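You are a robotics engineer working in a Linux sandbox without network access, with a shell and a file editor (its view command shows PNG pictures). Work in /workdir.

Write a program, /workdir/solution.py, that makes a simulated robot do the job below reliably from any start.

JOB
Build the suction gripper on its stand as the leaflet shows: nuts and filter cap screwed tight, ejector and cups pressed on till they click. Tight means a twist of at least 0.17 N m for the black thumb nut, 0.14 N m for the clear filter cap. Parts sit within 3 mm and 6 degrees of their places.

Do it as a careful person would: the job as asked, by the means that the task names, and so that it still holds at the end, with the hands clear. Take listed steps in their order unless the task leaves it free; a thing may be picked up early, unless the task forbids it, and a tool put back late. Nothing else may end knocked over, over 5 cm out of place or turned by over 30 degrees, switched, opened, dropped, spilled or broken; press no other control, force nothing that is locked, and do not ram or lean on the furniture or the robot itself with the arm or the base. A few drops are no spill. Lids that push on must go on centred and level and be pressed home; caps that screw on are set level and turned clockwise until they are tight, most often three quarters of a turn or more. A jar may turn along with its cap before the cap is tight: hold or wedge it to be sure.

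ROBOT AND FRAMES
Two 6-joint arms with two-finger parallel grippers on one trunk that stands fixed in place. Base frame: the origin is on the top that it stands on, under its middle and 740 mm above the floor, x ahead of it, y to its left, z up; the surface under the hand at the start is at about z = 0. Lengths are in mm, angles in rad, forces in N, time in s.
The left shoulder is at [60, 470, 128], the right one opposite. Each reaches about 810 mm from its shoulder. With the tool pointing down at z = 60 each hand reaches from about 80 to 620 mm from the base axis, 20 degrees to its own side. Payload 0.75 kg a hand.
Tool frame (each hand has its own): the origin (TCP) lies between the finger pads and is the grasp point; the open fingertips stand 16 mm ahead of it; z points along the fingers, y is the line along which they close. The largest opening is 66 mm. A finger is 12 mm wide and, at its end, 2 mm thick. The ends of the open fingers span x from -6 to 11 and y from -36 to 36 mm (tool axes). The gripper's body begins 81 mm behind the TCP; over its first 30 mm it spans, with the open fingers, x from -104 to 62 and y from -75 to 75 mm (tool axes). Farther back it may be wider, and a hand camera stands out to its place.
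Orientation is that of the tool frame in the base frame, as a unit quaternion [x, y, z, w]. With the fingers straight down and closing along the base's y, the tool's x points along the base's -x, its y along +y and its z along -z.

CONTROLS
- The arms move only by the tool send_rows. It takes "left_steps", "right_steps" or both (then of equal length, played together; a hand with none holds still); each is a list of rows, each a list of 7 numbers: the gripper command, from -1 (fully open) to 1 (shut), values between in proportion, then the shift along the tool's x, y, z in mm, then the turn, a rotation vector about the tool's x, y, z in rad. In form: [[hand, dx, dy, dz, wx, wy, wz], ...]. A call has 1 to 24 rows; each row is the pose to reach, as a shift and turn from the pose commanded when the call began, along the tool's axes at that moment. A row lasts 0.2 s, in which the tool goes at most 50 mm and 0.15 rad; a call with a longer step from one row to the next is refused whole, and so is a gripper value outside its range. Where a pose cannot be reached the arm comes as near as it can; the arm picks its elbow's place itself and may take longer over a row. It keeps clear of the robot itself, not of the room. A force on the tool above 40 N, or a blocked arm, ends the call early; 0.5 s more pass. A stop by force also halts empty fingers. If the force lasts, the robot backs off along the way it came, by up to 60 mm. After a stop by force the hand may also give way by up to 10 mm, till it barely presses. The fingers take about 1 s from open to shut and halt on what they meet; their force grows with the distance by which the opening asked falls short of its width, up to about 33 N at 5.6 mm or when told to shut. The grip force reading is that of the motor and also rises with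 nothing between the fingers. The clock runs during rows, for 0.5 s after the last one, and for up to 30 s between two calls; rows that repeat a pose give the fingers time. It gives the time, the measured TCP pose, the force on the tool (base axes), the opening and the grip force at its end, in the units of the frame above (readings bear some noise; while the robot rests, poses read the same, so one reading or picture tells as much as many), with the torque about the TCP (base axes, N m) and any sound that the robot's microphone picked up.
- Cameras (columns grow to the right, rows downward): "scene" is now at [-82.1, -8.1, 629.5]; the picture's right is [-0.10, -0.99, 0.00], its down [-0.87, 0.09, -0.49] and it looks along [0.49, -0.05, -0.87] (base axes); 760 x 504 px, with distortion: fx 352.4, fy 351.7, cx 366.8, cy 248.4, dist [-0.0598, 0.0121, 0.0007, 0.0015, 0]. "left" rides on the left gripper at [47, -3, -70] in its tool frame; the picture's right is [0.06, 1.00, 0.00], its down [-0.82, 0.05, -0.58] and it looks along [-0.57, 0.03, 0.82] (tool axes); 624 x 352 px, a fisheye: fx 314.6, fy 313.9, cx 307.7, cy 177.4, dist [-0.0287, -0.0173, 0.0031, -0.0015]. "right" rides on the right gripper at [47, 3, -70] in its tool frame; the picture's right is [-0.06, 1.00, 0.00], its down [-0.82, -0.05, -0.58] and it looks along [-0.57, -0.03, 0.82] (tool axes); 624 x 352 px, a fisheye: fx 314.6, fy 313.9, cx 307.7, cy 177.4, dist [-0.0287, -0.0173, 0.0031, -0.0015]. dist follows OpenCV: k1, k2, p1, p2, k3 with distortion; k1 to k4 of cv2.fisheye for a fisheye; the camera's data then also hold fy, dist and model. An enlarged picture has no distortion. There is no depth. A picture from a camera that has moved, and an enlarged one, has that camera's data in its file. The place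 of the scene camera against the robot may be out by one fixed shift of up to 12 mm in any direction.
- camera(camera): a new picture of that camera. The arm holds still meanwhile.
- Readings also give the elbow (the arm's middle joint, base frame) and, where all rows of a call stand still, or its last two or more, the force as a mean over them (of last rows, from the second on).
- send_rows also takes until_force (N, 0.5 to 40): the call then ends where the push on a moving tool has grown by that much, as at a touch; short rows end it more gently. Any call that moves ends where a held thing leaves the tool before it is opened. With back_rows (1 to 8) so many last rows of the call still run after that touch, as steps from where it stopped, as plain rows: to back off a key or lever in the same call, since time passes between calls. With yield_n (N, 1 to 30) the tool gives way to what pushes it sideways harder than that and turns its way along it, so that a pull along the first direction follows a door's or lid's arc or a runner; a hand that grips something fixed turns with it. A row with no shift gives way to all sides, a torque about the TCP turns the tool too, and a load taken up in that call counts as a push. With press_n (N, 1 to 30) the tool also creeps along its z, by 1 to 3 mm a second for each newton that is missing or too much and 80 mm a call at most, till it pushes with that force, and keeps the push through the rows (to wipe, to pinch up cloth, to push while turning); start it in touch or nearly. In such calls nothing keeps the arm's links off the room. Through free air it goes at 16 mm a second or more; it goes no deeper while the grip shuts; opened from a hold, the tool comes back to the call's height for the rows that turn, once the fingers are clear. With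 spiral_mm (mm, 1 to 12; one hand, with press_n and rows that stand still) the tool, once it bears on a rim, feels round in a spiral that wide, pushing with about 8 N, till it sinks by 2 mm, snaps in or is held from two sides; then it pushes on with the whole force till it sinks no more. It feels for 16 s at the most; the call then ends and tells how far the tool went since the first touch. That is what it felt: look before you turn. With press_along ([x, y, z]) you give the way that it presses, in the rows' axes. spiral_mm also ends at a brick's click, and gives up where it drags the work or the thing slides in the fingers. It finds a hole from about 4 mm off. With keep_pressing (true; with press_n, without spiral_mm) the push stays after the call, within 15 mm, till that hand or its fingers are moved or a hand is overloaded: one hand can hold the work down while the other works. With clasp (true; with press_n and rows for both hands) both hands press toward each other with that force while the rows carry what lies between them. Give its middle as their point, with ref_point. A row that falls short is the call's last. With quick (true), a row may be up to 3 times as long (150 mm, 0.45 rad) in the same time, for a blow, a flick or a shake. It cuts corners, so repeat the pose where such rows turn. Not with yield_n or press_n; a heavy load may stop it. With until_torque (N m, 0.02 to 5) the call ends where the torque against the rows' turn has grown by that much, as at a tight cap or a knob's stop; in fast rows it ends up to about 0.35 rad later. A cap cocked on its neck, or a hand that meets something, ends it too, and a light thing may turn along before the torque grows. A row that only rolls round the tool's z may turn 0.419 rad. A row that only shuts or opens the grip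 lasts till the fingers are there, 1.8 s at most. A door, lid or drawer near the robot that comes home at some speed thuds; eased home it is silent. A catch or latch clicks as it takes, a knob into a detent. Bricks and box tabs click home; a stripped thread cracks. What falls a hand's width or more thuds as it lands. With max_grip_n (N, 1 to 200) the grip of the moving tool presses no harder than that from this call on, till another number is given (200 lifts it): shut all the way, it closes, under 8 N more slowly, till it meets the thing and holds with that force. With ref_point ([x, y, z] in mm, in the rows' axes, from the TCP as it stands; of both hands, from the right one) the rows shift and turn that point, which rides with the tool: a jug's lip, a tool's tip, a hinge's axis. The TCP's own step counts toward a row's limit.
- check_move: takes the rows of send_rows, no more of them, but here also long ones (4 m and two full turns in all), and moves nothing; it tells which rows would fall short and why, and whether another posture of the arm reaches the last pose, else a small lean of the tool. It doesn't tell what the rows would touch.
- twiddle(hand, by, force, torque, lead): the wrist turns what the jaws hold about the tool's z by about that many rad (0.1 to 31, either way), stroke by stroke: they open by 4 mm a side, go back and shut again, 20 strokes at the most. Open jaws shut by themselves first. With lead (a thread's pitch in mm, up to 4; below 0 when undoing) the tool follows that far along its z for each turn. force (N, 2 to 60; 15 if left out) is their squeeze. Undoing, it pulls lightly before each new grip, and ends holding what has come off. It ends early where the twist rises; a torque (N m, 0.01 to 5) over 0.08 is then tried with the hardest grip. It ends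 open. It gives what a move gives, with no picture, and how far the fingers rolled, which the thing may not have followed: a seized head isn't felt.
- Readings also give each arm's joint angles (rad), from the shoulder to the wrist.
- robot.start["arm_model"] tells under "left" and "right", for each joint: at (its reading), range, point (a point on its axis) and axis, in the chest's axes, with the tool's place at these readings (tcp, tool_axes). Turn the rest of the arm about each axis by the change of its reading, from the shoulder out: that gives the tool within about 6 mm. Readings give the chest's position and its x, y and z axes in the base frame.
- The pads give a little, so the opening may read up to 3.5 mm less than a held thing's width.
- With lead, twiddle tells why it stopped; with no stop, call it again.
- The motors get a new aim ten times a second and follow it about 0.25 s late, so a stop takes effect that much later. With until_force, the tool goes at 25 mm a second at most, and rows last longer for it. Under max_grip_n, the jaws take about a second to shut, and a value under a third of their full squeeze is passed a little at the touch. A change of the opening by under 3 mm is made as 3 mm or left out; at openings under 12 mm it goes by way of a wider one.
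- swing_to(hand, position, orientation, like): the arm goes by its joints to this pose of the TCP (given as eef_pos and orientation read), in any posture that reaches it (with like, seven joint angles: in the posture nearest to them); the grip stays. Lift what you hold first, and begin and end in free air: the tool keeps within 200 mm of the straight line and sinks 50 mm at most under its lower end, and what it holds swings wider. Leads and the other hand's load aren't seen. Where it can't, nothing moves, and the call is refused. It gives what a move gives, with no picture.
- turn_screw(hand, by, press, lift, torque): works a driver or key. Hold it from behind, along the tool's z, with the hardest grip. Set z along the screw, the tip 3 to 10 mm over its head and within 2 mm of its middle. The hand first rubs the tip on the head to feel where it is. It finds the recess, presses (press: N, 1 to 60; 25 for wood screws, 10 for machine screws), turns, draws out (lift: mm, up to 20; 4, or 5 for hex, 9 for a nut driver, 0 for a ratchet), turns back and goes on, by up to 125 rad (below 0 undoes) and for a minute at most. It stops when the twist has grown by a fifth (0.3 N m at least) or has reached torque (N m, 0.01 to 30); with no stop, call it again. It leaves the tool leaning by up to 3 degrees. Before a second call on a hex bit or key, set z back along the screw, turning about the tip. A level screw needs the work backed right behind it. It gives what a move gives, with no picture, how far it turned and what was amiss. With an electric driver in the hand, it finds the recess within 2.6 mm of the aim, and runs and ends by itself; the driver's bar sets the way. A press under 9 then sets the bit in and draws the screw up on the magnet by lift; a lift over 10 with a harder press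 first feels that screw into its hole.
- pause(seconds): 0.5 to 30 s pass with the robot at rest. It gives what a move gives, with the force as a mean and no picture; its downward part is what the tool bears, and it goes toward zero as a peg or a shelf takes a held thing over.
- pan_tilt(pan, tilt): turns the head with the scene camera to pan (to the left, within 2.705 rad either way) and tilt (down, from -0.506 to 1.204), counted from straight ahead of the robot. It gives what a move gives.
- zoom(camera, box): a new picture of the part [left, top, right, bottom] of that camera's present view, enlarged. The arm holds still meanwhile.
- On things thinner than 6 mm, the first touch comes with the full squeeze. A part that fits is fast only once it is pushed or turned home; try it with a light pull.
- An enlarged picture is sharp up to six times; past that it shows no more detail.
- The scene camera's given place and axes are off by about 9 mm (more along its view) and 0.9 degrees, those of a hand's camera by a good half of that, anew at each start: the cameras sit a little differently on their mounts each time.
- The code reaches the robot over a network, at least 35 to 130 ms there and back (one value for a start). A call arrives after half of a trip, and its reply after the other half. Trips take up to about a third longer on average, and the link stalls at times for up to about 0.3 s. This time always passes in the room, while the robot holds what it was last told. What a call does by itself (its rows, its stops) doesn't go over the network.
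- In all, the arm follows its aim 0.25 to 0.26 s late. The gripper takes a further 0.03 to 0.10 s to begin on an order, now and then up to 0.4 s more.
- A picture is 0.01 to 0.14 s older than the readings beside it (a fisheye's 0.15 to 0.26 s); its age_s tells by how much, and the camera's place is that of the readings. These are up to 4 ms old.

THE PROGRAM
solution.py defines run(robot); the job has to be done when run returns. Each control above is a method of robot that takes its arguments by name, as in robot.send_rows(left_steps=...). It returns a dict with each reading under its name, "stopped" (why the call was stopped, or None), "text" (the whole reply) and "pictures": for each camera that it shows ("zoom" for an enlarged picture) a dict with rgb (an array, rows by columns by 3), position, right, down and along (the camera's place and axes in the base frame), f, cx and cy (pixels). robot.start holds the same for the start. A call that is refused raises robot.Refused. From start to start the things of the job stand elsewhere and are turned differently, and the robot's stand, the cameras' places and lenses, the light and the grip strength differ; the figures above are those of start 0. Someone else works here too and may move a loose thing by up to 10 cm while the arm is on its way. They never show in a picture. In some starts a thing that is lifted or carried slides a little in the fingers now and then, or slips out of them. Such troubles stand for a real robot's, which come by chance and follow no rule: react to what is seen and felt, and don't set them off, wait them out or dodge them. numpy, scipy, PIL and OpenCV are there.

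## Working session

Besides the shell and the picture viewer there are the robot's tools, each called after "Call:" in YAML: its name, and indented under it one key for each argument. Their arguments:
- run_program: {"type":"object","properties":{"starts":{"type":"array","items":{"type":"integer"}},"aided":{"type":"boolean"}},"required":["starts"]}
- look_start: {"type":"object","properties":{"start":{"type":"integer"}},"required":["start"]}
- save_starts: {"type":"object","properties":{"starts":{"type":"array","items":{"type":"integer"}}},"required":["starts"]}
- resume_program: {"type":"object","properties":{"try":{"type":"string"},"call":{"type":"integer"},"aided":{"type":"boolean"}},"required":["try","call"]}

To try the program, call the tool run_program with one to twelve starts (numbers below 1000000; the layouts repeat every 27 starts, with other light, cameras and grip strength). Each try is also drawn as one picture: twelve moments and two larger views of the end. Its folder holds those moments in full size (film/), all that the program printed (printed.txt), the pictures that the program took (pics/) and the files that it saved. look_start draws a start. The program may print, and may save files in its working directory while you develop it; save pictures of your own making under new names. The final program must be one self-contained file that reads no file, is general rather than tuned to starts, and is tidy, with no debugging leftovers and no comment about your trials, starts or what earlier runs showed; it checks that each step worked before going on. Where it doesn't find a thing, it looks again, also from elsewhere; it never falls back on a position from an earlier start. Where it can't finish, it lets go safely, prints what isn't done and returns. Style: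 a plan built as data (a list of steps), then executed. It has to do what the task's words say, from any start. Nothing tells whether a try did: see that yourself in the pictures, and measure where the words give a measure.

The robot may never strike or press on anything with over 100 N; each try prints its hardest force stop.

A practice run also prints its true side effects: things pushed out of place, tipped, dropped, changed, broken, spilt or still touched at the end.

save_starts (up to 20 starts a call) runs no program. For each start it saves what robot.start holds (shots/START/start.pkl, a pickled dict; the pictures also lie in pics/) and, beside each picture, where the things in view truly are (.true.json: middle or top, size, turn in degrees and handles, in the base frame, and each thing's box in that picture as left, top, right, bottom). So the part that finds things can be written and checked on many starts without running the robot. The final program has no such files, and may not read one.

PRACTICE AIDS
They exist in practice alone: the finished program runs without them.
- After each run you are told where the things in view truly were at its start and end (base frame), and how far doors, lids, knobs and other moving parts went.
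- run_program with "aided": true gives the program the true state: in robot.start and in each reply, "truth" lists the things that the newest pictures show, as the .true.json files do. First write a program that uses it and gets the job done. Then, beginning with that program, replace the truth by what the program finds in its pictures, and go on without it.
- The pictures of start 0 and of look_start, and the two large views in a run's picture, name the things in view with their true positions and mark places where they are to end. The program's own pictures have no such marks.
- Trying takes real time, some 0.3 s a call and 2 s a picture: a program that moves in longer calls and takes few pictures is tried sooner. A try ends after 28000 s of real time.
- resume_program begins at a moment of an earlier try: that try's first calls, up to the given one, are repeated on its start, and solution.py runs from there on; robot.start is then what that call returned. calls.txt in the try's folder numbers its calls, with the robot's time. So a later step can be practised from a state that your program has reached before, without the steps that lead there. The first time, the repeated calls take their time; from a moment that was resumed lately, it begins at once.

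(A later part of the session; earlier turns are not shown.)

```bash
cd /workdir; cat src/30_views.py
```

```text
# ---------------------------------------------------------------- pictures and model fitting

BENCH_COLOUR = np.array([135.0, 152.0, 141.0])
FAINTEST_EDGE = 0.09
DRAWS = np.vstack([np.zeros(6), np.random.default_rng(0).normal(size=(3000, 6))])


def neutral(warm, cool):
    return [(0.055 + 0.6 * warm + 0.4 * cool) / 0.06, (0.13 - warm) / 0.1, (cool + 0.2) / 0.1, (0.25 - cool) / 0.1]


# Each test takes log(red / green), log(blue / green) and the log of the brightness against the bench's.
PAINT_TESTS = {
    "red": lambda warm, cool, level: [(warm - 2 * cool - 0.6) / 0.35, (warm - 0.42) / 0.2],
    "yellow": lambda warm, cool, level: [(-0.33 - cool) / 0.25, (0.45 - warm) / 0.2, (warm + 0.08) / 0.1],
    "blue": lambda warm, cool, level: [(cool - warm - 0.4) / 0.3],
    "pink": lambda warm, cool, level: [(warm - 0.12) / 0.12, (cool + 0.02) / 0.06, (0.65 - warm) / 0.2],
    "dark": lambda warm, cool, level: [(-0.66 - level) / 0.4, (0.2 - np.abs(warm)) / 0.15, (0.2 - np.abs(cool)) / 0.15],
    "light": lambda warm, cool, level: [(level + 0.2) / 0.3, *neutral(warm, cool)],
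    "grey": lambda warm, cool, level: neutral(warm, cool),
    "bench": lambda warm, cool, level: [-neutral(warm, cool)[0], (0.08 - cool) / 0.1, (cool + 0.3) / 0.1],
}


class View:
    """An enlarged (pinhole) picture, with the pose of its camera in the base frame and what rides with it."""

    def __init__(self, picture, pose, balance=(1.0, 1.0, 1.0)):
        self.rgb = picture["rgb"].astype(np.float32) * np.float32(balance)
        self.f, self.centre = picture["f"], np.array([picture["cx"], picture["cy"]])
        self.size = np.array(self.rgb.shape[1::-1])
        self.pose, self.riders = pose, []
        self.tone = cv2.GaussianBlur(np.sqrt(self.rgb + 4), (0, 0), 0.8)
        self.maps = {}

    @property
    def covers(self):
        return [Body(rider.shape, self.pose @ rider.pose) for rider in self.riders]

    def white_balance(self):
        """The gains that give the bench top its usual colour."""
        r, g, b = colours = np.log(self.rgb[::3, ::3].reshape(-1, 3).T + 6)
        green = (g - 0.6 * r - 0.4 * b > 0.04) & (b - r < 0.35) & (g > 4.2)
        return BENCH_COLOUR / (np.exp(np.median(colours[:, green], 1)) - 6) if green.mean() > 0.05 else np.ones(3)

    def project(self, points):
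        local = apply(inverse(self.pose), points)
        return local[..., :2] / np.maximum(local[..., 2:], 1e-3) * self.f + self.centre

    def rays(self, pixels):
        flat = (np.asarray(pixels, float) - self.centre) / self.f
        return np.concatenate([flat, np.ones_like(flat[..., :1])], -1) @ self.pose[:3, :3].T

    def on_level(self, pixels, z):
        rays = self.rays(pixels)
        return self.pose[:3, 3] + rays * (z - self.pose[2, 3]) / np.minimum(rays[..., 2:], -1e-3)

    def scale(self, point):
        """Pixels per mm at this point."""
        return self.f / max(apply(inverse(self.pose), point)[2], 20.0)

    def holds(self, pixels, margin=3):
        return ((pixels > margin) & (pixels < self.size - 1 - margin)).all(-1)

    def behind(self, points, body, depth=0.0):
        """Which points the body hides, if they lay deeper by so much along their lines of sight."""
        back, eye = inverse(body.pose), self.pose[:3, 3]
        return body.shape.hides(apply(back, points + depth * unit(points - eye)), apply(back, eye))

    def share_seen(self, body, others):
        """How much of the body lies in the picture, with nothing known in front of it."""
        points = apply(body.pose, body.shape.dots)
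        seen = self.holds(self.project(points))
        for other in (*others, *self.covers):
            if other is not body and seen.any():
                seen &= ~self.behind(points, other, -2.0)
        return seen.mean()

    def paint(self, name):
        """How much each pixel looks like this paint, from 0 to 1."""
        if "colour" not in self.maps:
            r, g, b = cv2.split(np.log(cv2.GaussianBlur(self.rgb, (0, 0), 1.0) + 6))
            self.maps["colour"] = r - g, b - g, (r + g + b) / 3 - np.log(BENCH_COLOUR.mean() + 6)
        if name not in self.maps:
            self.maps[name] = np.clip(np.minimum.reduce(PAINT_TESTS[name](*self.maps["colour"])) + 0.5, 0, 1)
        return self.maps[name]

    def grain(self, blur):
        """The direction (as a doubled angle) and clarity of the edges round each pixel."""
        blur = 1.5 ** round(np.log(max(blur, 1)) / np.log(1.5))
        if "grain" not in self.maps:
            gx, gy = (cv2.Sobel(self.tone, cv2.CV_32F, a, 1 - a, scale=1 / 8) for a in (1, 0))
            xx, yy, xy = (cv2.transform(a * b, np.ones((1, 3))) for a, b in ((gx, gx), (gy, gy), (gx, gy)))
            self.maps["grain"] = np.dstack([xx - yy, 2 * xy]) / (xx + yy + 0.15 ** 2)[..., None]
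        if blur not in self.maps:
            self.maps[blur] = cv2.GaussianBlur(self.maps["grain"], (0, 0), blur) * max(1, blur / 2)
        return self.maps[blur]

    def edges(self, body, others=(), step=6.0):
        """The body's edges that this view should show: local points, pixels, outward normals, paints."""
        local_eye = apply(inverse(body.pose), self.pose[:3, 3])
        spacing = max(step / self.scale(body.middle), body.shape.radius / 90)
        points, tangents, outs, paints = body.shape.edges(local_eye, spacing)
        world = apply(body.pose, points)
        pixels = self.project(world)
        keep = np.flatnonzero(self.holds(pixels))
        keep = keep[~body.shape.hides((points + 0.25 * outs)[keep], local_eye)]
        lifted = apply(body.pose, points + 0.25 * outs)
        for other in (*others, *self.covers):
            if other is not body and len(keep):
                keep = keep[~self.behind(lifted[keep], other)]
        along = self.project(world[keep] + 0.1 * tangents[keep] @ body.pose[:3, :3].T) - pixels[keep]
        normals = unit(along[:, ::-1] * [1, -1])
        outward = ((self.project(lifted[keep]) - pixels[keep]) * normals).sum(1)
        return points[keep], pixels[keep], normals * np.where(outward < 0, -1, 1)[:, None], paints[keep]

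    def sample(self, image, pixels):
        return cv2.remap(image, pixels.astype(np.float32), None, cv2.INTER_LINEAR, borderMode=cv2.BORDER_REPLICATE)

    def steps_across(self, pixels, normals, reach):
        """The three clearest steps in tone along each normal: their offsets and strengths."""
        offsets = np.arange(-reach - 2, reach + 3.0)
        line = pixels[:, None] + offsets[:, None] * normals[:, None]
        aside = (normals[:, ::-1] * [1, -1])[:, None] * 1.3
        tones = sum(self.sample(self.tone, line + k * aside) for k in (-1, 0, 1)) / 3
        slope = np.linalg.norm(tones[:, 2:] - tones[:, :-2], axis=2) / 2
        before, middle, after = slope[:, :-2], slope[:, 1:-1], slope[:, 2:]
        peaks = np.where((middle >= before) & (middle > after), middle, 0)
        place = offsets[2:-2] + 0.5 * (before - after) / np.minimum(before - 2 * middle + after, -1e-6)
        best = np.argsort(-peaks, 1)[:, :3]
        strength = np.take_along_axis(peaks, best, 1)
        strength[(strength < FAINTEST_EDGE) | (strength < 0.25 * strength[:, :1])] = 0
        return np.take_along_axis(place, best, 1), strength


class Sketch:
    """The edges that one picture shows of a body, pinned to its shape, by which it can be followed."""

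    def __init__(self, view, body):
        points, pixels, normals, _ = view.edges(body, step=3.0)
        places, strengths = view.steps_across(pixels, normals, 3) if len(points) else np.zeros((2, 0, 1))
        relative, clear = inverse(view.pose) @ body.pose, strengths[:, 0] > 0.2
        outs, tangents = (np.c_[flat, 0 * points[:, 0]] @ relative[:3, :3] for flat in (normals, normals[:, ::-1] * [1, -1]))
        points = points + outs * places[:, :1] * apply(relative, points)[:, 2:] / view.f
        self.marks = points[clear], tangents[clear], outs[clear], np.zeros(clear.sum(), int)
        self.middle, self.radius = body.shape.middle, body.shape.radius
        self.score = max(score(view, Body(self, body.pose)), 0.2)

    def edges(self, eye, step):
        return self.marks

    @staticmethod
    def hides(points, eye):
        return np.zeros(len(points), bool)


def stiffness(spread):
    """Information matrix of independent spreads (mm, mm, mm, degrees, degrees, degrees)."""
    return np.diag(1 / (np.array(spread, float) * [1, 1, 1, DEGREE, DEGREE, DEGREE]) ** 2)


def fit(views, bodies, free, others=(), reaches=(10, 5, 3), anchors=None):
    """Move the free bodies and views until the bodies' edges lie on the edges in the pictures.

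    free maps a body or view to the information matrix, along its own axes, that ties it to its anchor, or else
    to its present pose. Returns the joint information matrix.
    """
    movers = list(free)
    anchors = [(anchors or {}).get(mover, mover.pose) for mover in movers]
    prior = block_diag(*free.values())
    information = prior
    for reach in reaches:
        marks = []
        for view in views:
            for body in bodies:
                points, pixels, normals, _ = view.edges(body, (*bodies, *others))
                if len(points):
                    places, strengths = view.steps_across(pixels, normals, reach)
                    levels = (pixels * normals).sum(1)[:, None] + places
                    marks.append((view, body, points, normals, levels, strengths))
        for width in np.geomspace(reach * 1.3, max(reach * 0.45, 1.4), 5):
            information = prior.copy()
            pull = prior @ np.concatenate([offset(m.pose, a) for m, a in zip(movers, anchors)])
            for view, body, points, normals, levels, strengths in marks:
                relative = inverse(view.pose) @ body.pose
                local = apply(relative, points)
                flat = local[:, :2] / local[:, 2:]
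                misses = ((flat * view.f + view.centre) * normals).sum(1)[:, None] - levels
                trust = np.clip(1 - (misses / width) ** 2, 0, 1) ** 2 * np.minimum(strengths / 0.35, 1)
                pick = trust.argmax(1)[:, None]
                miss, weight = (np.take_along_axis(v, pick, 1)[:, 0] for v in (misses, trust))
                slope = np.c_[normals, -(normals * flat).sum(1)] * view.f / local[:, 2:]
                rows = np.zeros((len(points), 6 * len(movers)))
                if body in free:
                    own, k = slope @ relative[:3, :3], 6 * movers.index(body)
                    rows[:, k:k + 6] = np.c_[own, np.cross(points, own)]
                if view in free:
                    k = 6 * movers.index(view)
                    rows[:, k:k + 6] = -np.c_[slope, np.cross(local, slope)]
                weight = weight / (0.35 * width) ** 2 * min(1, 80 / max(weight.sum(), 1))
                information += rows.T @ (rows * weight[:, None])
                pull += rows.T @ (miss * weight)
            step = -np.linalg.solve(information, pull)
            for k, mover in enumerate(movers):
                mover.pose = nudged(mover.pose, step[6 * k:6 * k + 6])
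    return information


def camera_pose(picture):
    axes = np.c_[picture["right"], picture["down"], picture["along"]]
    return frame(Rotation.from_matrix(axes).as_matrix(), picture["position"])


def stitched(pictures):
    """One picture made of enlargements from a camera that stood still."""
    f = np.mean([picture["f"] for picture in pictures])
    spans = np.array([(np.array([(0, 0), p["rgb"].shape[1::-1]]) - [p["cx"], p["cy"]]) * f / p["f"] for p in pictures])
    low = spans[:, 0].min(0)
    width, height = (spans[:, 1].max(0) - low).astype(int)
    canvas = np.zeros((height, width, 3), np.uint8)
    for picture, (corner, _) in zip(pictures, spans):
        placing = np.c_[np.eye(2) * f / picture["f"], corner - low]
        cv2.warpAffine(picture["rgb"], placing, (width, height), canvas, cv2.INTER_LINEAR, cv2.BORDER_TRANSPARENT)
    return dict(pictures[0], rgb=canvas, f=f, cx=-low[0], cy=-low[1])


def agreement(view, bodies, moves, blur, others=()):
    """For each rigid move of the bodies, how well their edges and paints agree with the picture (1 is perfect)."""
    marks = [view.edges(body, (*bodies, *others)) for body in bodies]
    points = np.vstack([apply(body.pose, mark[0]) for body, mark in zip(bodies, marks)])
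    normals, paints = (np.concatenate([mark[k] for mark in marks]) for k in (2, 3))
    if len(points) < 4:
        return np.zeros(len(moves))
    seen = (inverse(view.pose) @ moves).astype(np.float32)
    local = points.astype(np.float32) @ seen[:, :3, :3].transpose(0, 2, 1) + seen[:, None, :3, 3]
    pixels = local[..., :2] / np.maximum(local[..., 2:], 1) * np.float32(view.f) + view.centre.astype(np.float32)
    weights = np.c_[normals[:, 0] ** 2 - normals[:, 1] ** 2, 2 * normals[:, 0] * normals[:, 1]].astype(np.float32)
    lines = (np.einsum("mpk,pk->mp", view.sample(view.grain(blur), pixels), weights) * view.holds(pixels)).sum(1)
    contrast = 0
    for paint in set(paints) - {0}:
        edge, out = pixels[:, paints == paint], normals[paints == paint].astype(np.float32) * (1.5 + blur)
        inside, outside = (view.sample(view.paint(PAINTS[paint]), edge + way * out) for way in (-1, 1))
        contrast = contrast + (inside - 0.7 * outside).sum(1)
    return 0.6 * lines / (len(points) + 6) + 0.5 * contrast / ((paints > 0).sum() + 4)


def score(view, body, others=()):
    return float(agreement(view, [body], np.eye(4)[None], np.clip(0.5 * view.scale(body.middle), 1, 1.5), others)[0])


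def shifts(reach, step):
    """Moves that cover a level disc."""
    marks = np.arange(-round(reach / step), round(reach / step) + 1) * step
    return np.array([shift(x, y) for x in marks for y in marks if np.hypot(x, y) <= reach + step / 2])


def tied(body, spread, axes=np.eye(3)):
    """The information matrix for a body whose middle may shift and turn by these spreads along the given axes."""
    turn = axes.T @ body.pose[:3, :3]
    lever = np.cross(np.eye(3), body.shape.middle).T
    motion = np.block([[turn, turn @ lever], [0 * turn, turn]])
    return motion.T @ stiffness(spread) @ motion


def locate(view, bodies, mover, information, others=(), loose=()):
    """Find the pose of the mover, which is the view or the one body, within the spread that its information allows.

    Loose bodies may give a little meanwhile. Returns the bodies' agreement there, and the information then.
    """
    start, root = mover.pose, np.linalg.cholesky(np.linalg.inv(information))
    middles = np.array([body.middle for body in bodies])
    depth = max(np.linalg.norm(middles - view.pose[:3, 3], axis=1).min(), 80)
    lever = depth if mover is view else mover.shape.radius
    spread = np.linalg.norm(root * np.repeat([1, lever], 3)[:, None]) * view.f / depth / 1.5
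    best, share = np.zeros(6), 1.3
    while share * spread > 2.5:
        draws = best + share * DRAWS[:3000 if share > 1 and spread > 10 else 900]
        steps = draws @ root.T
        nudges = np.tile(np.eye(4), (len(steps), 1, 1))
        nudges[:, :3, :3], nudges[:, :3, 3] = Rotation.from_rotvec(steps[:, 3:]).as_matrix(), steps[:, :3]
        moves = mover.pose @ np.linalg.inv(start @ nudges) if mover is view else start @ nudges @ inverse(mover.pose)
        scores = agreement(view, bodies, moves, np.clip(share * spread / 4, 1.5, 8), others)
        choice = (scores - 0.003 * (draws ** 2).sum(1)).argmax()
        best, mover.pose, share = draws[choice], start @ nudges[choice], share * 0.42
    kept = {body: body.pose for body in loose}
    free = {mover: information} | {body: tied(body, (0.8, 0.8, 0.2, 0.05, 0.05, 0.25)) for body in loose}
    known = fit([view], bodies, free, others, (6, 4, 2), {mover: start})
    result = float(agreement(view, bodies, np.eye(4)[None], 1.5, others)[0])
    for body, pose in kept.items():
        body.pose = pose
    return result, np.linalg.inv(np.linalg.inv(known)[:6, :6])


def pursue(view, body, spreads, axes, others, enough):
    """Fit a body that is about where it is thought to be, within ever wider spreads till its score is enough."""
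    start, tries = body.pose, []
    for spread in spreads:
        body.pose = start
        result, _ = locate(view, [body], body, tied(body, spread, axes), others)
        tries.append((result - 0.08 * enough * len(tries), result, body.pose))
        if result > enough:
            break
    _, result, body.pose = max(tries, key=lambda entry: entry[0])
    _DEV['tries'] = [round(t[1], 2) for t in tries]  #DEV
    return result
```

```bash
cd /workdir; cat src/35_things.py
```

```text
# ---------------------------------------------------------------- kinds of things, and finding them

ROUND = 24
POOR_SCORE, FAIR_SCORE, GOOD_SCORE = 0.34, 0.45, 0.58
BACKBOARD = 130


class Kind:
    """A kind of thing: its shape, the patch of paint that gives it away, and the ways it rests on a level top."""

    def __init__(self, name, shape, paint, patch, mark, count=1, rests=(np.eye(3),), rare=(), folds=1, lift=0):
        self.name, self.shape, self.count, self.folds, self.lift = name, shape, count, folds, lift
        self.paint, self.patch, self.mark = paint, np.array(patch), np.array(mark, float)
        self.small, self.soft = shape.radius < 50, shape is CUP
        self.rests, self.rare = ([self.resting(turn) for turn in turns] for turns in (rests, rare))
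        self.leaning = (5, 5, 6, *[min(350 / shape.radius, 12)] * 3)

    def resting(self, turn):
        """The pose with this turn that has its lowest point at z = 0 and its middle over the origin."""
        middle = turn @ self.shape.middle
        return frame(turn, (-middle[0], -middle[1], -(self.shape.skin @ turn[2]).min()))

    def turned(self, rest, step):
        """The rest in all the headings that can be told apart."""
        folds = self.folds if abs(rest[2, 2]) > 0.99 else 1
        return [frame(rot_z(yaw * DEGREE)) @ rest for yaw in np.arange(0, 360 / folds, step)]

    def like(self, pose, other):
        """Of the poses that look the same as this one, the nearest to the other."""
        turn = pose[:3, :3].T @ other[:3, :3]
        spin, step = np.arctan2(turn[1, 0] - turn[0, 1], turn[0, 0] + turn[1, 1]), 2 * np.pi / self.folds
        return pose @ frame(rot_z(spin if self.folds == ROUND else round(spin / step) * step))

    def squared(self, pose):
        """A pose that looks the same; a round thing's y axis is made level."""
        side = np.cross(UP, pose[:3, 2]) if abs(pose[2, 2]) < 0.995 else np.array([0.0, 1.0, 0.0])
        return self.like(pose, frame(swing(pose[:3, 1], unit(side)) @ pose[:3, :3])) if self.folds == ROUND else pose


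def tipped(*degrees):
    return [rot_x(angle * DEGREE) for angle in degrees]


KINDS = {kind.name: kind for kind in (
    Kind("leaflet", LEAFLET, "grey", (420, 40), (0, 20, 0)),
    Kind("manifold", MANIFOLD, "blue", (242, 62), (0, 0, 12), rare=tipped(0)),
    Kind("stand", STAND, "grey", (215, 94), (0, 0, 7)),
    Kind("wide tray", WIDE_TRAY, "pink", (192, 98), (0, 0, 10)),
    Kind("long tray", LONG_TRAY, "pink", (242, 66), (0, 0, 8)),
    Kind("keeper", KEEPER, "light", (148, 52), (0, 0, 8), rare=tipped(0), folds=2, lift=12),
    Kind("ejector", EJECTOR, "yellow", (14, 14), (0, 9.7, 47), 1,
         [rot_y(np.pi / 2), rot_y(-np.pi / 2), np.eye(3)], tipped(90, -90)),
    Kind("cup", CUP, "red", (20, 20), (0, 0, 15), 4, tipped(0, 88, 180), tipped(60, 120), ROUND),
    Kind("plunger", PLUNGER, "yellow", (14, 14), (0, 0, 15), 4, tipped(0), tipped(30, 55, 78, 98), ROUND),
    Kind("cap", CAP, "grey", (32, 32), (0, 0, 20), 1, tipped(0), tipped(92, 180), ROUND),
    Kind("nut", NUT, "dark", (20, 20), (0, 0, 10), 2, tipped(0, 90, 180), tipped(45), ROUND),
    Kind("filter", FILTER, "light", (14, 14), (0, 0, 17), 1, tipped(0), tipped(90), ROUND))}


class Thing(Body):
    def __init__(self, kind, pose):
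        super().__init__(kind.shape, pose)
        self.kind, self.origin, self.score, self.fitted, self.lost = kind, pose, 0.0, False, False


class Relief:
    """The height of what stands on the bench, cell by cell."""

    CELL, CORNER, SIZE = 2.0, np.array([-260.0, -760.0]), (540, 760)

    def __init__(self, bodies):
        heights = np.zeros(self.SIZE, np.float32)
        for body in bodies:
            skin = body.skin
            np.maximum.at(heights, self.cells(skin), skin[:, 2].astype(np.float32))
        self.widened = {0: cv2.morphologyEx(heights, cv2.MORPH_CLOSE, np.ones((3, 3), np.uint8))}

    def cells(self, points):
        cells = ((points[..., :2] - self.CORNER) / self.CELL + 0.5).astype(int)
        return tuple(np.clip(cells[..., k], 0, size - 1) for k, size in enumerate(self.SIZE))

    def grown(self, margin):
        """The greatest height within the margin of each cell; a margin below 0 gives the least."""
        if margin not in self.widened:
            size = 2 * round(abs(margin) / self.CELL) + 1
            disc = cv2.getStructuringElement(cv2.MORPH_ELLIPSE if size < 30 else cv2.MORPH_RECT, (size, size))
            self.widened[margin] = (cv2.dilate if margin > 0 else cv2.erode)(self.widened[0], disc)
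        return self.widened[margin]

    def at(self, points, margin=0):
        return self.grown(margin)[self.cells(points)]


def level_grid(middle, reach, cell):
    marks = np.arange(-reach, reach + cell / 2, cell)
    return np.stack(np.meshgrid(marks + middle[0], marks + middle[1], middle[2:], indexing="ij"), -1)[:, :, 0]


def patches(view, kind, middle, reach):
    """Where the picture shows a patch of the kind's paint and size: points and headings, the clearest first."""
    cell = 2.0 if kind.small else 4.0
    grid = level_grid((*middle[:2], kind.mark[2] + kind.lift), reach, cell)
    pixels = view.project(grid)
    paint = view.sample(view.paint(kind.paint), pixels) * view.holds(pixels)
    inner, outer = (tuple(((kind.patch[::-1] + rim) / cell / 2).astype(int) * 2 + 1) for rim in (-2, 6 * cell))
    share, size, found = np.prod(inner) / np.prod(outer), len(grid), []
    for yaw in (0,) if kind.small else range(0, 180, 3):
        turning = cv2.getRotationMatrix2D(((size - 1) / 2,) * 2, -yaw, 1)
        turned = cv2.warpAffine(paint, turning, (size, size))
        inside = cv2.blur(turned, inner)
        contrast = inside - 0.85 * (cv2.blur(turned, outer) - share * inside) / (1 - share)
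        peaks = (contrast > 0.22) & (contrast >= cv2.dilate(contrast, np.ones((9, 9))))
        for row, column in np.argwhere(peaks):
            point = grid[size // 2, size // 2] + rot_z(yaw * DEGREE) @ (grid[row, column] - grid[size // 2, size // 2])
            found.append((contrast[row, column], point, yaw * DEGREE))
    return [(point, yaw) for _, point, yaw in sorted(found, key=lambda entry: -entry[0])]


class Bench:
    """Everything known about the bench and what stands on it."""

    def __init__(self):
        self.fixtures = [Body(ARM_BASE, shift(*shoulder[:2])) for shoulder in SHOULDERS.values()]
        self.fixtures.append(Body(MAST, np.eye(4)))
        self.things, self.low, self.high = [], Relief.CORNER, np.array([800.0, 750.0])
        self.mistakes = []

    def bodies(self, without=()):
        return [body for body in self.fixtures + self.things if body not in without]

    def named(self, name):
        return [thing for thing in self.things if thing.kind.name == name]

    def loose(self, name):
        return [thing for thing in self.named(name) if not thing.fitted]

    def landmarks(self):
        return [thing for thing in self.things if not thing.kind.small and thing.kind.name != "leaflet"]

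    def relief(self, without=()):
        """The relief of all that is known and of the room that the arms keep clear, with a wall and a backboard."""
        relief = Relief(self.bodies(without) + [Body(ARM_GUARD, base.pose) for base in self.fixtures[:2]])
        far, right = relief.cells(np.array([self.high[0], self.low[1]]))
        relief.widened[0][far:], relief.widened[0][:, :right] = BACKBOARD, 2000
        return relief

    def trace(self, view):
        """Take the edges of the bench top from a picture of all of it."""
        grid = level_grid((300, 0, 0), 760, 4)
        pixels = view.project(grid)
        green = (view.sample(view.paint("bench"), pixels) > 0.6) & view.holds(pixels)
        green = cv2.morphologyEx(green.astype(np.uint8), cv2.MORPH_OPEN, np.ones((7, 7), np.uint8))
        _, labels, sizes, _ = cv2.connectedComponentsWithStats(cv2.dilate(green, np.ones((25, 25), np.uint8)))
        top = grid[(green > 0) & (labels == 1 + sizes[1:, cv2.CC_STAT_AREA].argmax())][:, :2]
        self.low, self.high = top.min(0), top.max(0)

    def inset(self, points):
        """How far points lie inside the bench's edges."""
        return np.minimum(points[..., :2] - self.low, self.high - points[..., :2]).min(-1)

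    def candidates(self, view, kind, known, middle=(280, 0), reach=680, rare=False):
        """Things of this kind that the picture may show among the known bodies, each with its score."""
        slabs = [body for body in known if isinstance(body, Thing) and not body.kind.small]
        ground = Relief(slabs)
        tops = {round(body.pose[2, 3] + solid.corners[:, 2].max()) for body in slabs
                for solid in body.shape.solids if isinstance(solid, Prism)}
        levels = sorted(top for top in tops | {0} if top < 70) if kind.small or rare else [kind.lift]
        screens = [body for body in (*known, *view.covers) if body not in slabs or body.kind.name == "leaflet"]
        found, tried, wanted = [], [], kind.count - sum(body in known for body in self.named(kind.name))
        for point, yaw in patches(view, kind, middle, reach):
            if len(tried) > (24 if kind.small else 8) or sum(thing.score > GOOD_SCORE for thing in found) >= wanted:
                break
            if (self.inset(point) < (3 if kind.small else 50) or any(norm(point - other) < 0.6 * kind.patch[1] for other in tried)
                    or any(view.behind(point[None], body, 40 * kind.small)[0] for body in screens)):
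                continue
            tried.append(point)
            near = [body for body in known if norm(body.middle - point) < body.shape.radius + kind.shape.radius + 90]
            guesses = []
            for rest, level in itertools.product(kind.rare if rare else kind.rests, levels):
                mark = view.on_level(view.project(point), level + apply(rest, kind.mark)[2])
                if (kind.small or rare) and not ground.at(mark, -14) - 2 < level < ground.at(mark, 14) + 2:
                    continue
                turns = kind.turned(rest, 300 / kind.shape.radius) if kind.small else [frame(rot_z(yaw + a)) for a in (0, np.pi)]
                poses = [shift(*(mark - apply(turn, kind.mark))) @ turn for turn in turns]
                guesses.append(self.best_guess(view, kind, poses, near))
                guesses[-1].score -= self.misfit(guesses[-1], ground) / 2
            guesses = [guess for guess in sorted(guesses, key=lambda guess: -guess.score)[:4] if guess.score > 0.27]
            for thing in guesses:
                lift, lean = (kind.shape.radius / 14, 8) if rare else (0.05, 0.05)
                fit([view], [thing], {thing: tied(thing, (4, 4, lift, lean, lean, 10))}, near, (7, 4, 2))
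                thing.score = score(view, thing, near) - 0.05 * rare - self.misfit(thing, ground)
            if guesses:
                found.append(max(guesses, key=lambda guess: guess.score))
                screens += [found[-1]] * (found[-1].score > GOOD_SCORE)
        return found

    @staticmethod
    def best_guess(view, kind, poses, near):
        scale, step = view.scale(poses[0][:3, 3]), 2.0 if kind.small else 3.0
        moves, best = shifts(8 * step, step), Thing(kind, poses[0])
        for pose in poses:
            scores = agreement(view, [Body(kind.shape, pose)], moves, 0.6 * step * scale, near)
            if scores.max() > best.score:
                best.pose, best.score = moves[scores.argmax()] @ pose, scores.max()
        return best

    @staticmethod
    def misfit(thing, ground):
        """A penalty for sinking into what is known, or for floating beside it."""
        skin = thing.skin
        sunk = (ground.at(skin, -2) - skin[:, 2]).max()
        afloat = skin[:, 2].min() - ground.at(thing.middle, 4) if thing.kind.small else 0
        return float(np.clip(max(sunk, afloat) - 2.5, 0, 6) * 0.04)

    def lacks(self, kind):
        return len(self.named(kind.name)) < kind.count

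    def mistrust(self, thing):
        """Note that a closer look, or the fingers, didn't find this thing as it was thought to be."""
        self.mistakes.append(Thing(thing.kind, thing.pose))

    def credit(self, thing):
        """The thing's score, less something for each time that its like was seen at this place by mistake."""
        return thing.score - 0.08 * sum(other.kind is thing.kind and norm(other.middle - thing.middle) < 12
                                        for other in self.mistakes)

    def add_best(self, view, candidates, hinted):
        """Take in the best candidates that don't overlap what is there, up to each kind's count."""
        for thing in sorted(candidates + hinted, key=self.credit, reverse=True):
            peers = [other for other in self.things if other.kind.small == thing.kind.small
                     and not (thing in hinted and other.fitted and other.kind is not thing.kind)]
            taken = any(overlap(view, thing, other) or other.fitted and overlap(view, other, thing) for other in peers)
            if self.credit(thing) > FAIR_SCORE and self.lacks(thing.kind) and not taken:
                self.things.append(thing)

    def borne_out(self, view, hints):
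        """Things that the picture may show right where these guesses are, each with its score."""
        known, found = self.bodies(), []
        for hint in hints:
            if self.lacks(hint.kind) and view.share_seen(hint, known) > 0.3:
                thing = Thing(hint.kind, hint.pose)
                thing.score = pursue(view, thing, [(1.5, 1.5, 3, 1, 1, 1), hint.kind.leaning], np.eye(3), known, 0.8)
                found += [thing] * (norm(gap(thing.pose, hint.pose)[:2]) < 7)
        return found

    def find(self, view, kinds, hints=(), **region):
        """Take in the missing things of these kinds that the picture shows; large ones first, unlikely ones last."""
        groups = [[kind] for kind in kinds if not kind.small] + [[kind for kind in kinds if kind.small]]
        hinted = self.borne_out(view, hints)
        for group, rare in itertools.product(groups, (False, True)):
            found = [thing for kind in group if self.lacks(kind)
                     for thing in self.candidates(view, kind, self.bodies(), rare=rare, **region)]
            self.add_best(view, found, [thing for thing in hinted
                                        if thing.kind in group and (self.credit(thing) < GOOD_SCORE) == rare])

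    def update(self, view, hints):
        """Drop the loose things that are gone from their places, and find them again."""
        self.things = [thing for thing in self.things if not thing.lost]
        known = self.bodies()
        self.things = [thing for thing in self.things
                       if thing.fitted or score(view, thing, known) > GOOD_SCORE or view.share_seen(thing, known) < 0.4]
        self.find(view, KINDS.values(), hints)


def overlap(view, thing, other):
    """Whether the picture shows the thing's mark, or most of it, in the same place as the other."""
    shared = view.behind(apply(thing.pose, np.vstack([thing.kind.mark, thing.shape.dots])), other, 80)
    return shared[0] or shared.mean() > 0.5
```

```bash
cd /workdir; cat src/40_arm.py
```

```text
# ---------------------------------------------------------------- arms

UPPER_ARM, UPPER_ARM_BEND = np.hypot(59.55, 300), np.arctan2(59.55, 300)
FOREARM, WRIST_TO_TCP = 300.0, 199.75
WIDEST, FINGERTIPS = 66.0, 16.0
SHOULDERS = {"left": np.array([60.0, 470.0, 128.0]), "right": np.array([60.0, -470.0, 128.0])}
READING_SIGNS = {"left": np.array([-1, 1, 1, -1, 1, -1]), "right": np.ones(6)}
JOINTS_LOW = np.array([-2.9, -1.6, 0.3, -2.2, 0.25, -2.9])
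JOINTS_HIGH = np.array([2.9, 1.12, 2.8, 2.2, 2.08, 2.9])
LAG_LOW = np.array([-10, -32, -26, -10, -12, -13]) / 1000
LAG_HIGH = np.array([10, 14, 14, 10, 12, 13]) / 1000
SLACK = np.array([19, 44, 38, 17, 16, 18]) / 1000
DEAD_BAND = np.array([10, 24, 17, 7, 6, 7]) / 1000
JOINT_STIFFNESS = np.array([88, 245, 235, 57, 78, 10])
FINGERS_DOWN = np.diag([-1.0, 1.0, -1.0])
WIDE, CLOSE = 0.096, 0.212
STEP, LIGHT_PUSH, FIRM_PUSH = 4.5, 5.0, 11.0
SOFT_GRIP, FULL_GRIP = 10, 200


def arm_layout(shoulder, joints):
    """Tool poses, elbows and wrists for rows of joint angles."""
    waist, upper, lower = joints[:, :1], joints[:, 1:2] + UPPER_ARM_BEND, joints[:, 1:2] + joints[:, 2:3]
    outward = np.c_[np.cos(waist), np.sin(waist), 0 * waist]
    elbows = shoulder + UPPER_ARM * (np.sin(upper) * outward + np.cos(upper) * UP)
    wrists = elbows + FOREARM * (np.sin(lower) * outward + np.cos(lower) * UP)
    turns = Rotation.from_euler("ZY", np.c_[waist, lower - np.pi / 2]) * Rotation.from_euler("XYX", joints[:, 3:])
    poses = np.tile(np.eye(4), (len(joints), 1, 1))
    poses[:, :3, :3] = turns.as_matrix() @ rot_y(np.pi / 2)
    poses[:, :3, 3] = wrists + WRIST_TO_TCP * poses[:, :3, 2]
    return poses, elbows, wrists


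def arm_angles(shoulder, poses):
    """Joint angles, elbow up, for rows of tool poses; a pose out of reach gives a straight elbow."""
    x, y, z = (poses[:, :3, 3] - WRIST_TO_TCP * poses[:, :3, 2] - shoulder).T
    span, lean, waist = np.sqrt(x * x + y * y + z * z), np.arctan2(np.hypot(x, y), z), np.arctan2(y, x)
    upper, lower = (np.arccos(np.clip((a * a + span * span - b * b) / (2 * a * span), -1, 1))
                    for a, b in ((UPPER_ARM, FOREARM), (FOREARM, UPPER_ARM)))
    forearm = Rotation.from_euler("ZY", np.c_[waist, lean + lower - np.pi / 2]).as_matrix()
    m = forearm.transpose(0, 2, 1) @ poses[:, :3, :3] @ rot_y(-np.pi / 2)
    return np.c_[waist, lean - upper - UPPER_ARM_BEND, upper + lower + UPPER_ARM_BEND,
                 np.arctan2(m[:, 1, 0], -m[:, 2, 0]), np.arccos(np.clip(m[:, 0, 0], -1, 1)),
                 np.arctan2(m[:, 0, 1], m[:, 0, 2])]


def in_range(joints):
    return ((joints > JOINTS_LOW) & (joints < JOINTS_HIGH)).all(-1)


def grip_for(width):
    return float(np.clip(1 - 2 * width / WIDEST, -1, 1))


class Trouble(Exception):
    """Something didn't go as expected."""


class Arm:
    """One arm: its readings, its commanded joints, and what the cameras have taught about its errors."""

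    def __init__(self, robot, name):
        self.robot, self.name, self.shoulder = robot, name, SHOULDERS[name]
        self.read(robot.start)
        self.aim, self.grip, self.back, self.bearing = self.joints, -1.0, SLACK, SLACK
        self.stated_mount = inverse(self.stated(self.joints)) @ camera_pose(robot.start["pictures"][name])
        self.mount, self.balance = self.stated_mount, np.ones(3)
        self.errors = np.zeros(14)
        self.doubt = np.diag(np.array([0.035, 0.015, 0.015, 0.06, 0.06, 0.06, 0.003, 0.003,
                                       1.0, 1.0, 1.0, 0.008, 0.008, 0.008]) ** 2)
        self.fix, self.taught_at = np.eye(4), np.zeros(6)
        self.part, self.hold, self.taken_at, self.clicked = None, None, 0.0, False
        self.sketch, self.sketched_at = None, 0.0

    @property
    def laden(self):
        return self.part is not None and not self.part.kind.small

    def read(self, reply):
        joints = np.delete(reply[self.name + "_joint angles"], 2) * READING_SIGNS[self.name]
        pose = frame(self.stated(joints)[:3, :3], reply[self.name + "_eef_pos"])
        self.joints = arm_angles(self.shoulder, pose[None])[0]
        self.opening = reply[self.name + "_grip_width"]
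        self.wrench = np.r_[reply[self.name + "_wrist_force"], reply[self.name + "_torque"]]

    def stated(self, joints):
        """The tool pose as the robot states it."""
        return arm_layout(self.shoulder, joints[None])[0][0]

    @staticmethod
    def bending(joints, errors):
        """True minus read joint angles: fixed offsets, and a sag that grows with the reach."""
        reach = np.sin(joints[:, 1:2] + UPPER_ARM_BEND) + np.sin(joints[:, 1:2] + joints[:, 2:3]) - 1.4
        return errors[:6] + reach * np.r_[0, errors[6:8], 0, 0, 0]

    def layout(self, joints, errors=None):
        """True tool poses, elbows and wrists for rows of read joint angles."""
        errors = self.errors if errors is None else errors
        poses, elbows, wrists = arm_layout(self.shoulder, joints + self.bending(joints, errors))
        return self.fix @ poses @ nudged(np.eye(4), errors[8:]), elbows, wrists

    def pose(self, joints=None):
        return self.layout((self.joints if joints is None else joints)[None])[0][0]

    def solve(self, poses):
        """The joint readings at which the tool truly stands at these poses."""
        flanges = inverse(self.fix) @ np.reshape(poses, (-1, 4, 4)) @ inverse(nudged(np.eye(4), self.errors[8:]))
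        joints = arm_angles(self.shoulder, flanges)
        return (joints - self.bending(joints, self.errors)).reshape(np.shape(poses)[:-2] + (6,))

    def camera_doubt(self):
        """How the camera's pose depends on the errors, and its covariance along its own axes."""
        nudges = self.errors + 1e-5 * np.eye(len(self.errors))
        camera = self.pose() @ self.mount
        slopes = np.array([offset(self.layout(self.joints[None], e)[0][0] @ self.mount, camera) for e in nudges]).T
        slopes /= 1e-5
        play = 4.0 if self.laden else 1.0
        return slopes, slopes @ self.doubt @ slopes.T + np.linalg.inv(stiffness([1.0] * 3 + [0.25] * 3)) * play

    def learn(self, camera, information):
        """Take in where a picture has shown the camera to be."""
        slopes, spread = self.camera_doubt()
        gain = self.doubt @ slopes.T @ np.linalg.inv(spread)
        if not self.laden and np.abs(self.joints - self.taught_at).max() > 0.2:
            self.taught_at = self.joints
            self.errors = self.errors + gain @ offset(camera, self.pose() @ self.mount)
            self.doubt = self.doubt - gain @ (spread - np.linalg.inv(information)) @ gain.T
        self.fix = camera @ inverse(self.pose() @ self.mount)

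    def call(self, control, **arguments):
        reply = getattr(self.robot, control)(**arguments)
        self.read(reply)
        self.clicked |= any(sound in reply.get("heard", "") for sound in ("click", "snap"))
        if reply["stopped"]:
            self.aim = self.joints
        gone = "left the tool" in (reply["stopped"] or "") or self.opening < 0.6 * self.taken_at
        if self.part and gone and not self.clicked:
            part, self.part = self.part, None
            part.lost = True
            raise Trouble(f"the {part.kind.name} slipped out of the fingers")
        return reply

    def follow(self, path, **options):
        """Command these joint angles row by row. Returns the last reply."""
        rows = []
        for before, after in zip([self.aim, *path], path):
            step = offset(self.stated(after), self.stated(before))
            rows += list(np.linspace(before, after, int(max(norm(step[:3]) / 46, norm(step[3:]) / 0.145)) + 2)[1:])
        for first in range(0, len(rows), 24):
            stretch, origin = np.array(rows[first:first + 24]), self.stated(self.aim)
            steps = [[self.grip, *offset(pose, origin).tolist()] for pose in arm_layout(self.shoulder, stretch)[0]]
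            reply = self.call("send_rows", **{self.name + "_steps": steps}, **options)
            if reply["stopped"]:
                return reply
            self.aim = stretch[-1]
        self.aim = self.joints + np.clip(self.aim - self.joints, LAG_LOW, LAG_HIGH)
        return reply

    def sweep(self, corners, pace):
        """Rows along straight stretches in joint space that ease in and out; pace is in mm a row."""
        corners = np.array([self.aim, *corners])
        fine = np.vstack([np.linspace(a, b, 40, endpoint=False) for a, b in zip(corners, corners[1:])] + [corners[-1]])
        poses = arm_layout(self.shoulder, fine)[0]
        turns = Rotation.from_matrix(poses[1:, :3, :3] @ poses[:-1, :3, :3].transpose(0, 2, 1)).magnitude()
        lengths = np.max([np.linalg.norm(np.diff(poses[:, :3, 3], axis=0), axis=1) / pace, turns / 0.14], 0)
        way = np.r_[0, np.cumsum(lengths + 1e-9)]
        count = int(way[-1]) + 2
        steps = np.minimum(np.minimum(np.arange(count) + 1, np.arange(count, 0, -1)) / 2, 1)
        marks = np.cumsum(steps) / steps.sum() * way[-1]
        return list(np.array([np.interp(marks, way, column) for column in fine.T]).T)

    def line(self, start, end):
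        """Joint angles along a straight line between two true poses."""
        move = gap(end, start)
        shares = np.linspace(0, 1, int(norm(move[:3]) / 15) + 2)[1:]
        return self.solve([frame(rot(move[3:] * s) @ start[:3, :3], start[:3, 3] + move[:3] * s) for s in shares])

    def come_down(self, corners, pace):
        """Sweep along these joint angles, and end with every joint bearing against its friction as self.back says."""
        rows, self.bearing = self.sweep([*corners[:-1], corners[-1] + self.back], pace), self.back
        return self.follow([*rows, *(corners[-1] + self.back * share for share in (0.8, 0.55, 0.3, 0.1, 0))])

    def bear_for(self, pose):
        """Let each joint bear the way that it turns when the tool sinks on this pose."""
        rise = self.solve(raised(pose, 12)) - self.solve(pose)
        self.back = np.where(np.abs(rise) > 0.003, np.sign(rise), [1, -1, -1, 1, 1, 1]) * np.maximum(np.abs(rise), SLACK)

    def settle(self, pose, within=0.9):
        """Come down again and again on a true pose, correcting the command, till the tool stands there."""
        for gain in (1.0, 0.7, 0.5):
            if norm(gap(self.pose(), pose) * [1, 1, 0.25, 30, 30, 15]) < within:
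                break
            self.come_down([self.aim + gain * (self.solve(pose) - self.joints)], 15)
            note('   settle', deg6(gap(self.pose(), pose)))  #DEV

    def glide(self, pose, pace=6, **options):
        """Go straight to a true pose; the command of a joint that has to turn round first crosses its dead band."""
        path = self.line(self.pose(), pose)
        ways = path[-1] - self.joints
        turning = (ways * self.bearing > 0) & (np.abs(ways) > 0.006)
        lag = self.aim - self.joints + turning * np.sign(ways) * DEAD_BAND
        self.bearing = np.where(turning, -self.bearing, self.bearing)
        rows = self.sweep([self.joints + lag, *(path + lag)], pace)
        return self.follow([*rows, rows[-1]], **options)

    def slopes(self):
        """How the tool shifts and turns with each joint."""
        return np.array([gap(self.pose(self.joints + 1e-5 * row), self.pose()) / 1e-5 for row in np.eye(6)])

    def lead(self, wrench):
        """How far the joints' commands have to lead for the tool to press with this force and torque."""
        return self.slopes() @ (wrench / [1000, 1000, 1000, 1, 1, 1]) / JOINT_STIFFNESS

    def lower(self, way):
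        """Go straight down by about this way, step by step, till the tool is held up; then take the load off."""
        top, lag, stalls = self.pose(), self.aim - self.joints, 0
        for asked in np.arange(1, way / STEP + 6) * STEP:
            before, aim = self.pose()[2, 3], self.solve(raised(top, -asked)) + lag
            stopped = self.follow([(self.aim + aim) / 2, aim, aim])["stopped"]
            note('   lower', asked, deg6(gap(self.pose(), top)), self.wrench[:3])  #DEV
            stalls = stalls + 1 if before - self.pose()[2, 3] < STEP / 3 else 0
            held_up = stopped or stalls > 2 or self.wrench[2] > (LIGHT_PUSH if stalls else FIRM_PUSH)
            if held_up or top[2, 3] - self.pose()[2, 3] > way + STEP:
                break
        self.follow([self.joints + lag] * 2)

    def rise(self, height, pace=12):
        """Go straight up by this height, or at least by most of it."""
        top = raised(self.pose(), height)
        for _ in range(3):
            if self.pose()[2, 3] > top[2, 3] - max(height / 4, 2) or self.glide(top, pace)["stopped"]:
                break

    def feel_round(self):
        """Bear down lightly and lead the tool round in a spiral, by the wrist alone. Returns whether it sank."""
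        height, lag = self.pose()[2, 3], self.aim - self.joints
        centre = self.aim + self.lead(np.r_[-LIGHT_PUSH * UP, 0, 0, 0])
        sway, turns = np.linalg.pinv(self.slopes()[3:, [0, 1, 5]])[:2], np.linspace(0, 2, 21)
        for radius in (1, 3, 5):
            spiral = (radius + turns)[:, None] * np.c_[np.cos(2 * np.pi * turns), np.sin(2 * np.pi * turns)]
            self.follow([centre, *(centre + np.pad(spiral @ sway, ((0, 0), (3, 0)))), centre, centre])
            note('   circle', self.part.kind.name, radius, self.pose()[2, 3] - height, self.wrench[:3])  #DEV
            if self.pose()[2, 3] < height - 2:
                self.follow([self.joints + lag] * 2)
                return True
        return False

    def press(self, force):
        """Lead the command of each joint on, till the tool bears straight down with this force and no other."""
        pose = self.pose()  #DEV
        lead = self.lead(self.wrench - np.r_[force * UP, 0, 0, 0])
        self.follow([self.aim + share * lead for share in (0.3, 0.6, 0.8, 1, 1, 1, 1)])
        note('   press', force, self.wrench[:3], deg6(gap(self.pose(), pose)), self.opening, 'SNAP' * self.clicked)  #DEV

    def roll(self, angle, pace=0.4, rest=0, **options):
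        """Turn the last joint alone, by so many rad a row, and stand still for so many rows."""
        marks = [*np.linspace(0, angle, int(abs(angle) / pace) + 2)[1:], *[angle] * rest]
        self.aim = self.aim + np.eye(6)[5] * angle
        steps = [[self.grip, 0, 0, 0, 0, 0, float(mark)] for mark in marks]
        return self.call("send_rows", **{self.name + "_steps": steps}, **options)

    def screw(self, last, torque):
        """Turn the last joint on to this angle; where it stalls, turn on bit by bit till it bears this torque.

        Returns the torque that it bore in the end.
        """
        reply, twists = self.roll(last - self.aim[5], 0.3, until_torque=0.1), [0.0] * 3
        while reply["stopped"] and len(twists) < 20 and np.mean(twists[-3:]) < torque and self.aim[5] < JOINTS_HIGH[5]:
            self.roll(0.05, rest=3)
            twists.append(self.wrench[5])
        note('  stroke', self.joints[5], self.opening, np.array(twists[3:]) * 100)  #DEV
        return float(np.mean(twists[-3:]))

    def unscrew(self, first, last):
        """Turn what is between the open fingers back by one stroke."""
        opening = self.opening
        self.roll(last - self.aim[5])
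        self.set_opening(0)
        self.roll(first - self.aim[5], 0.3)
        self.set_opening(opening)

    def set_opening(self, width, **options):
        self.grip = grip_for(width)
        return self.follow([self.aim] * 2, **options)

    def take(self, thing, point, across):
        """Note that the pads have closed on this point of the thing, and have squared it to them."""
        hold = inverse(self.pose()) @ thing.pose
        point, squaring = apply(hold, point), frame(swing(hold[:3, :3] @ across, [0, 1, 0]))
        self.hold = shift(point[0], 0, point[2]) @ squaring @ shift(*-point) @ hold
        self.part, self.taken_at, self.sketch, self.clicked = thing, self.opening, None, False
        thing.origin = thing.pose

    def look(self, trim):
        """An enlarged picture from the hand's camera, with this share cut off at either side."""
        height, width = self.robot.start["pictures"][self.name]["rgb"].shape[:2]
        box = [round(trim * width), 0, round((1 - trim) * width), height]
        picture = self.robot.zoom(camera=self.name, box=box)["pictures"]["zoom"]
        view = View(picture, self.pose() @ self.mount, self.balance)
        view.riders = [Body(hand_shape(round(self.opening)), inverse(self.mount))]
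        if self.part:
            self.part.pose = self.pose() @ self.hold
        return view

    def calibrate(self):
        """Find the camera's colour cast, and its place on the hand from where it sees the open fingers."""
        self.balance = np.ones(3)
        self.balance = self.look(WIDE).white_balance()
        view = self.look(WIDE)
        view.pose, view.riders = self.stated_mount, []
        fingers = Body(hand_shape(round(self.opening)), np.eye(4))
        result, _ = locate(view, [fingers], view, stiffness((5.5, 5.5, 5.5, 0.5, 0.5, 0.5)))
        note('mount', self.name, result, deg6(gap(view.pose, self.stated_mount)), self.balance)  #DEV
        if result > GOOD_SCORE:
            self.mount = view.pose
        return result > GOOD_SCORE
```

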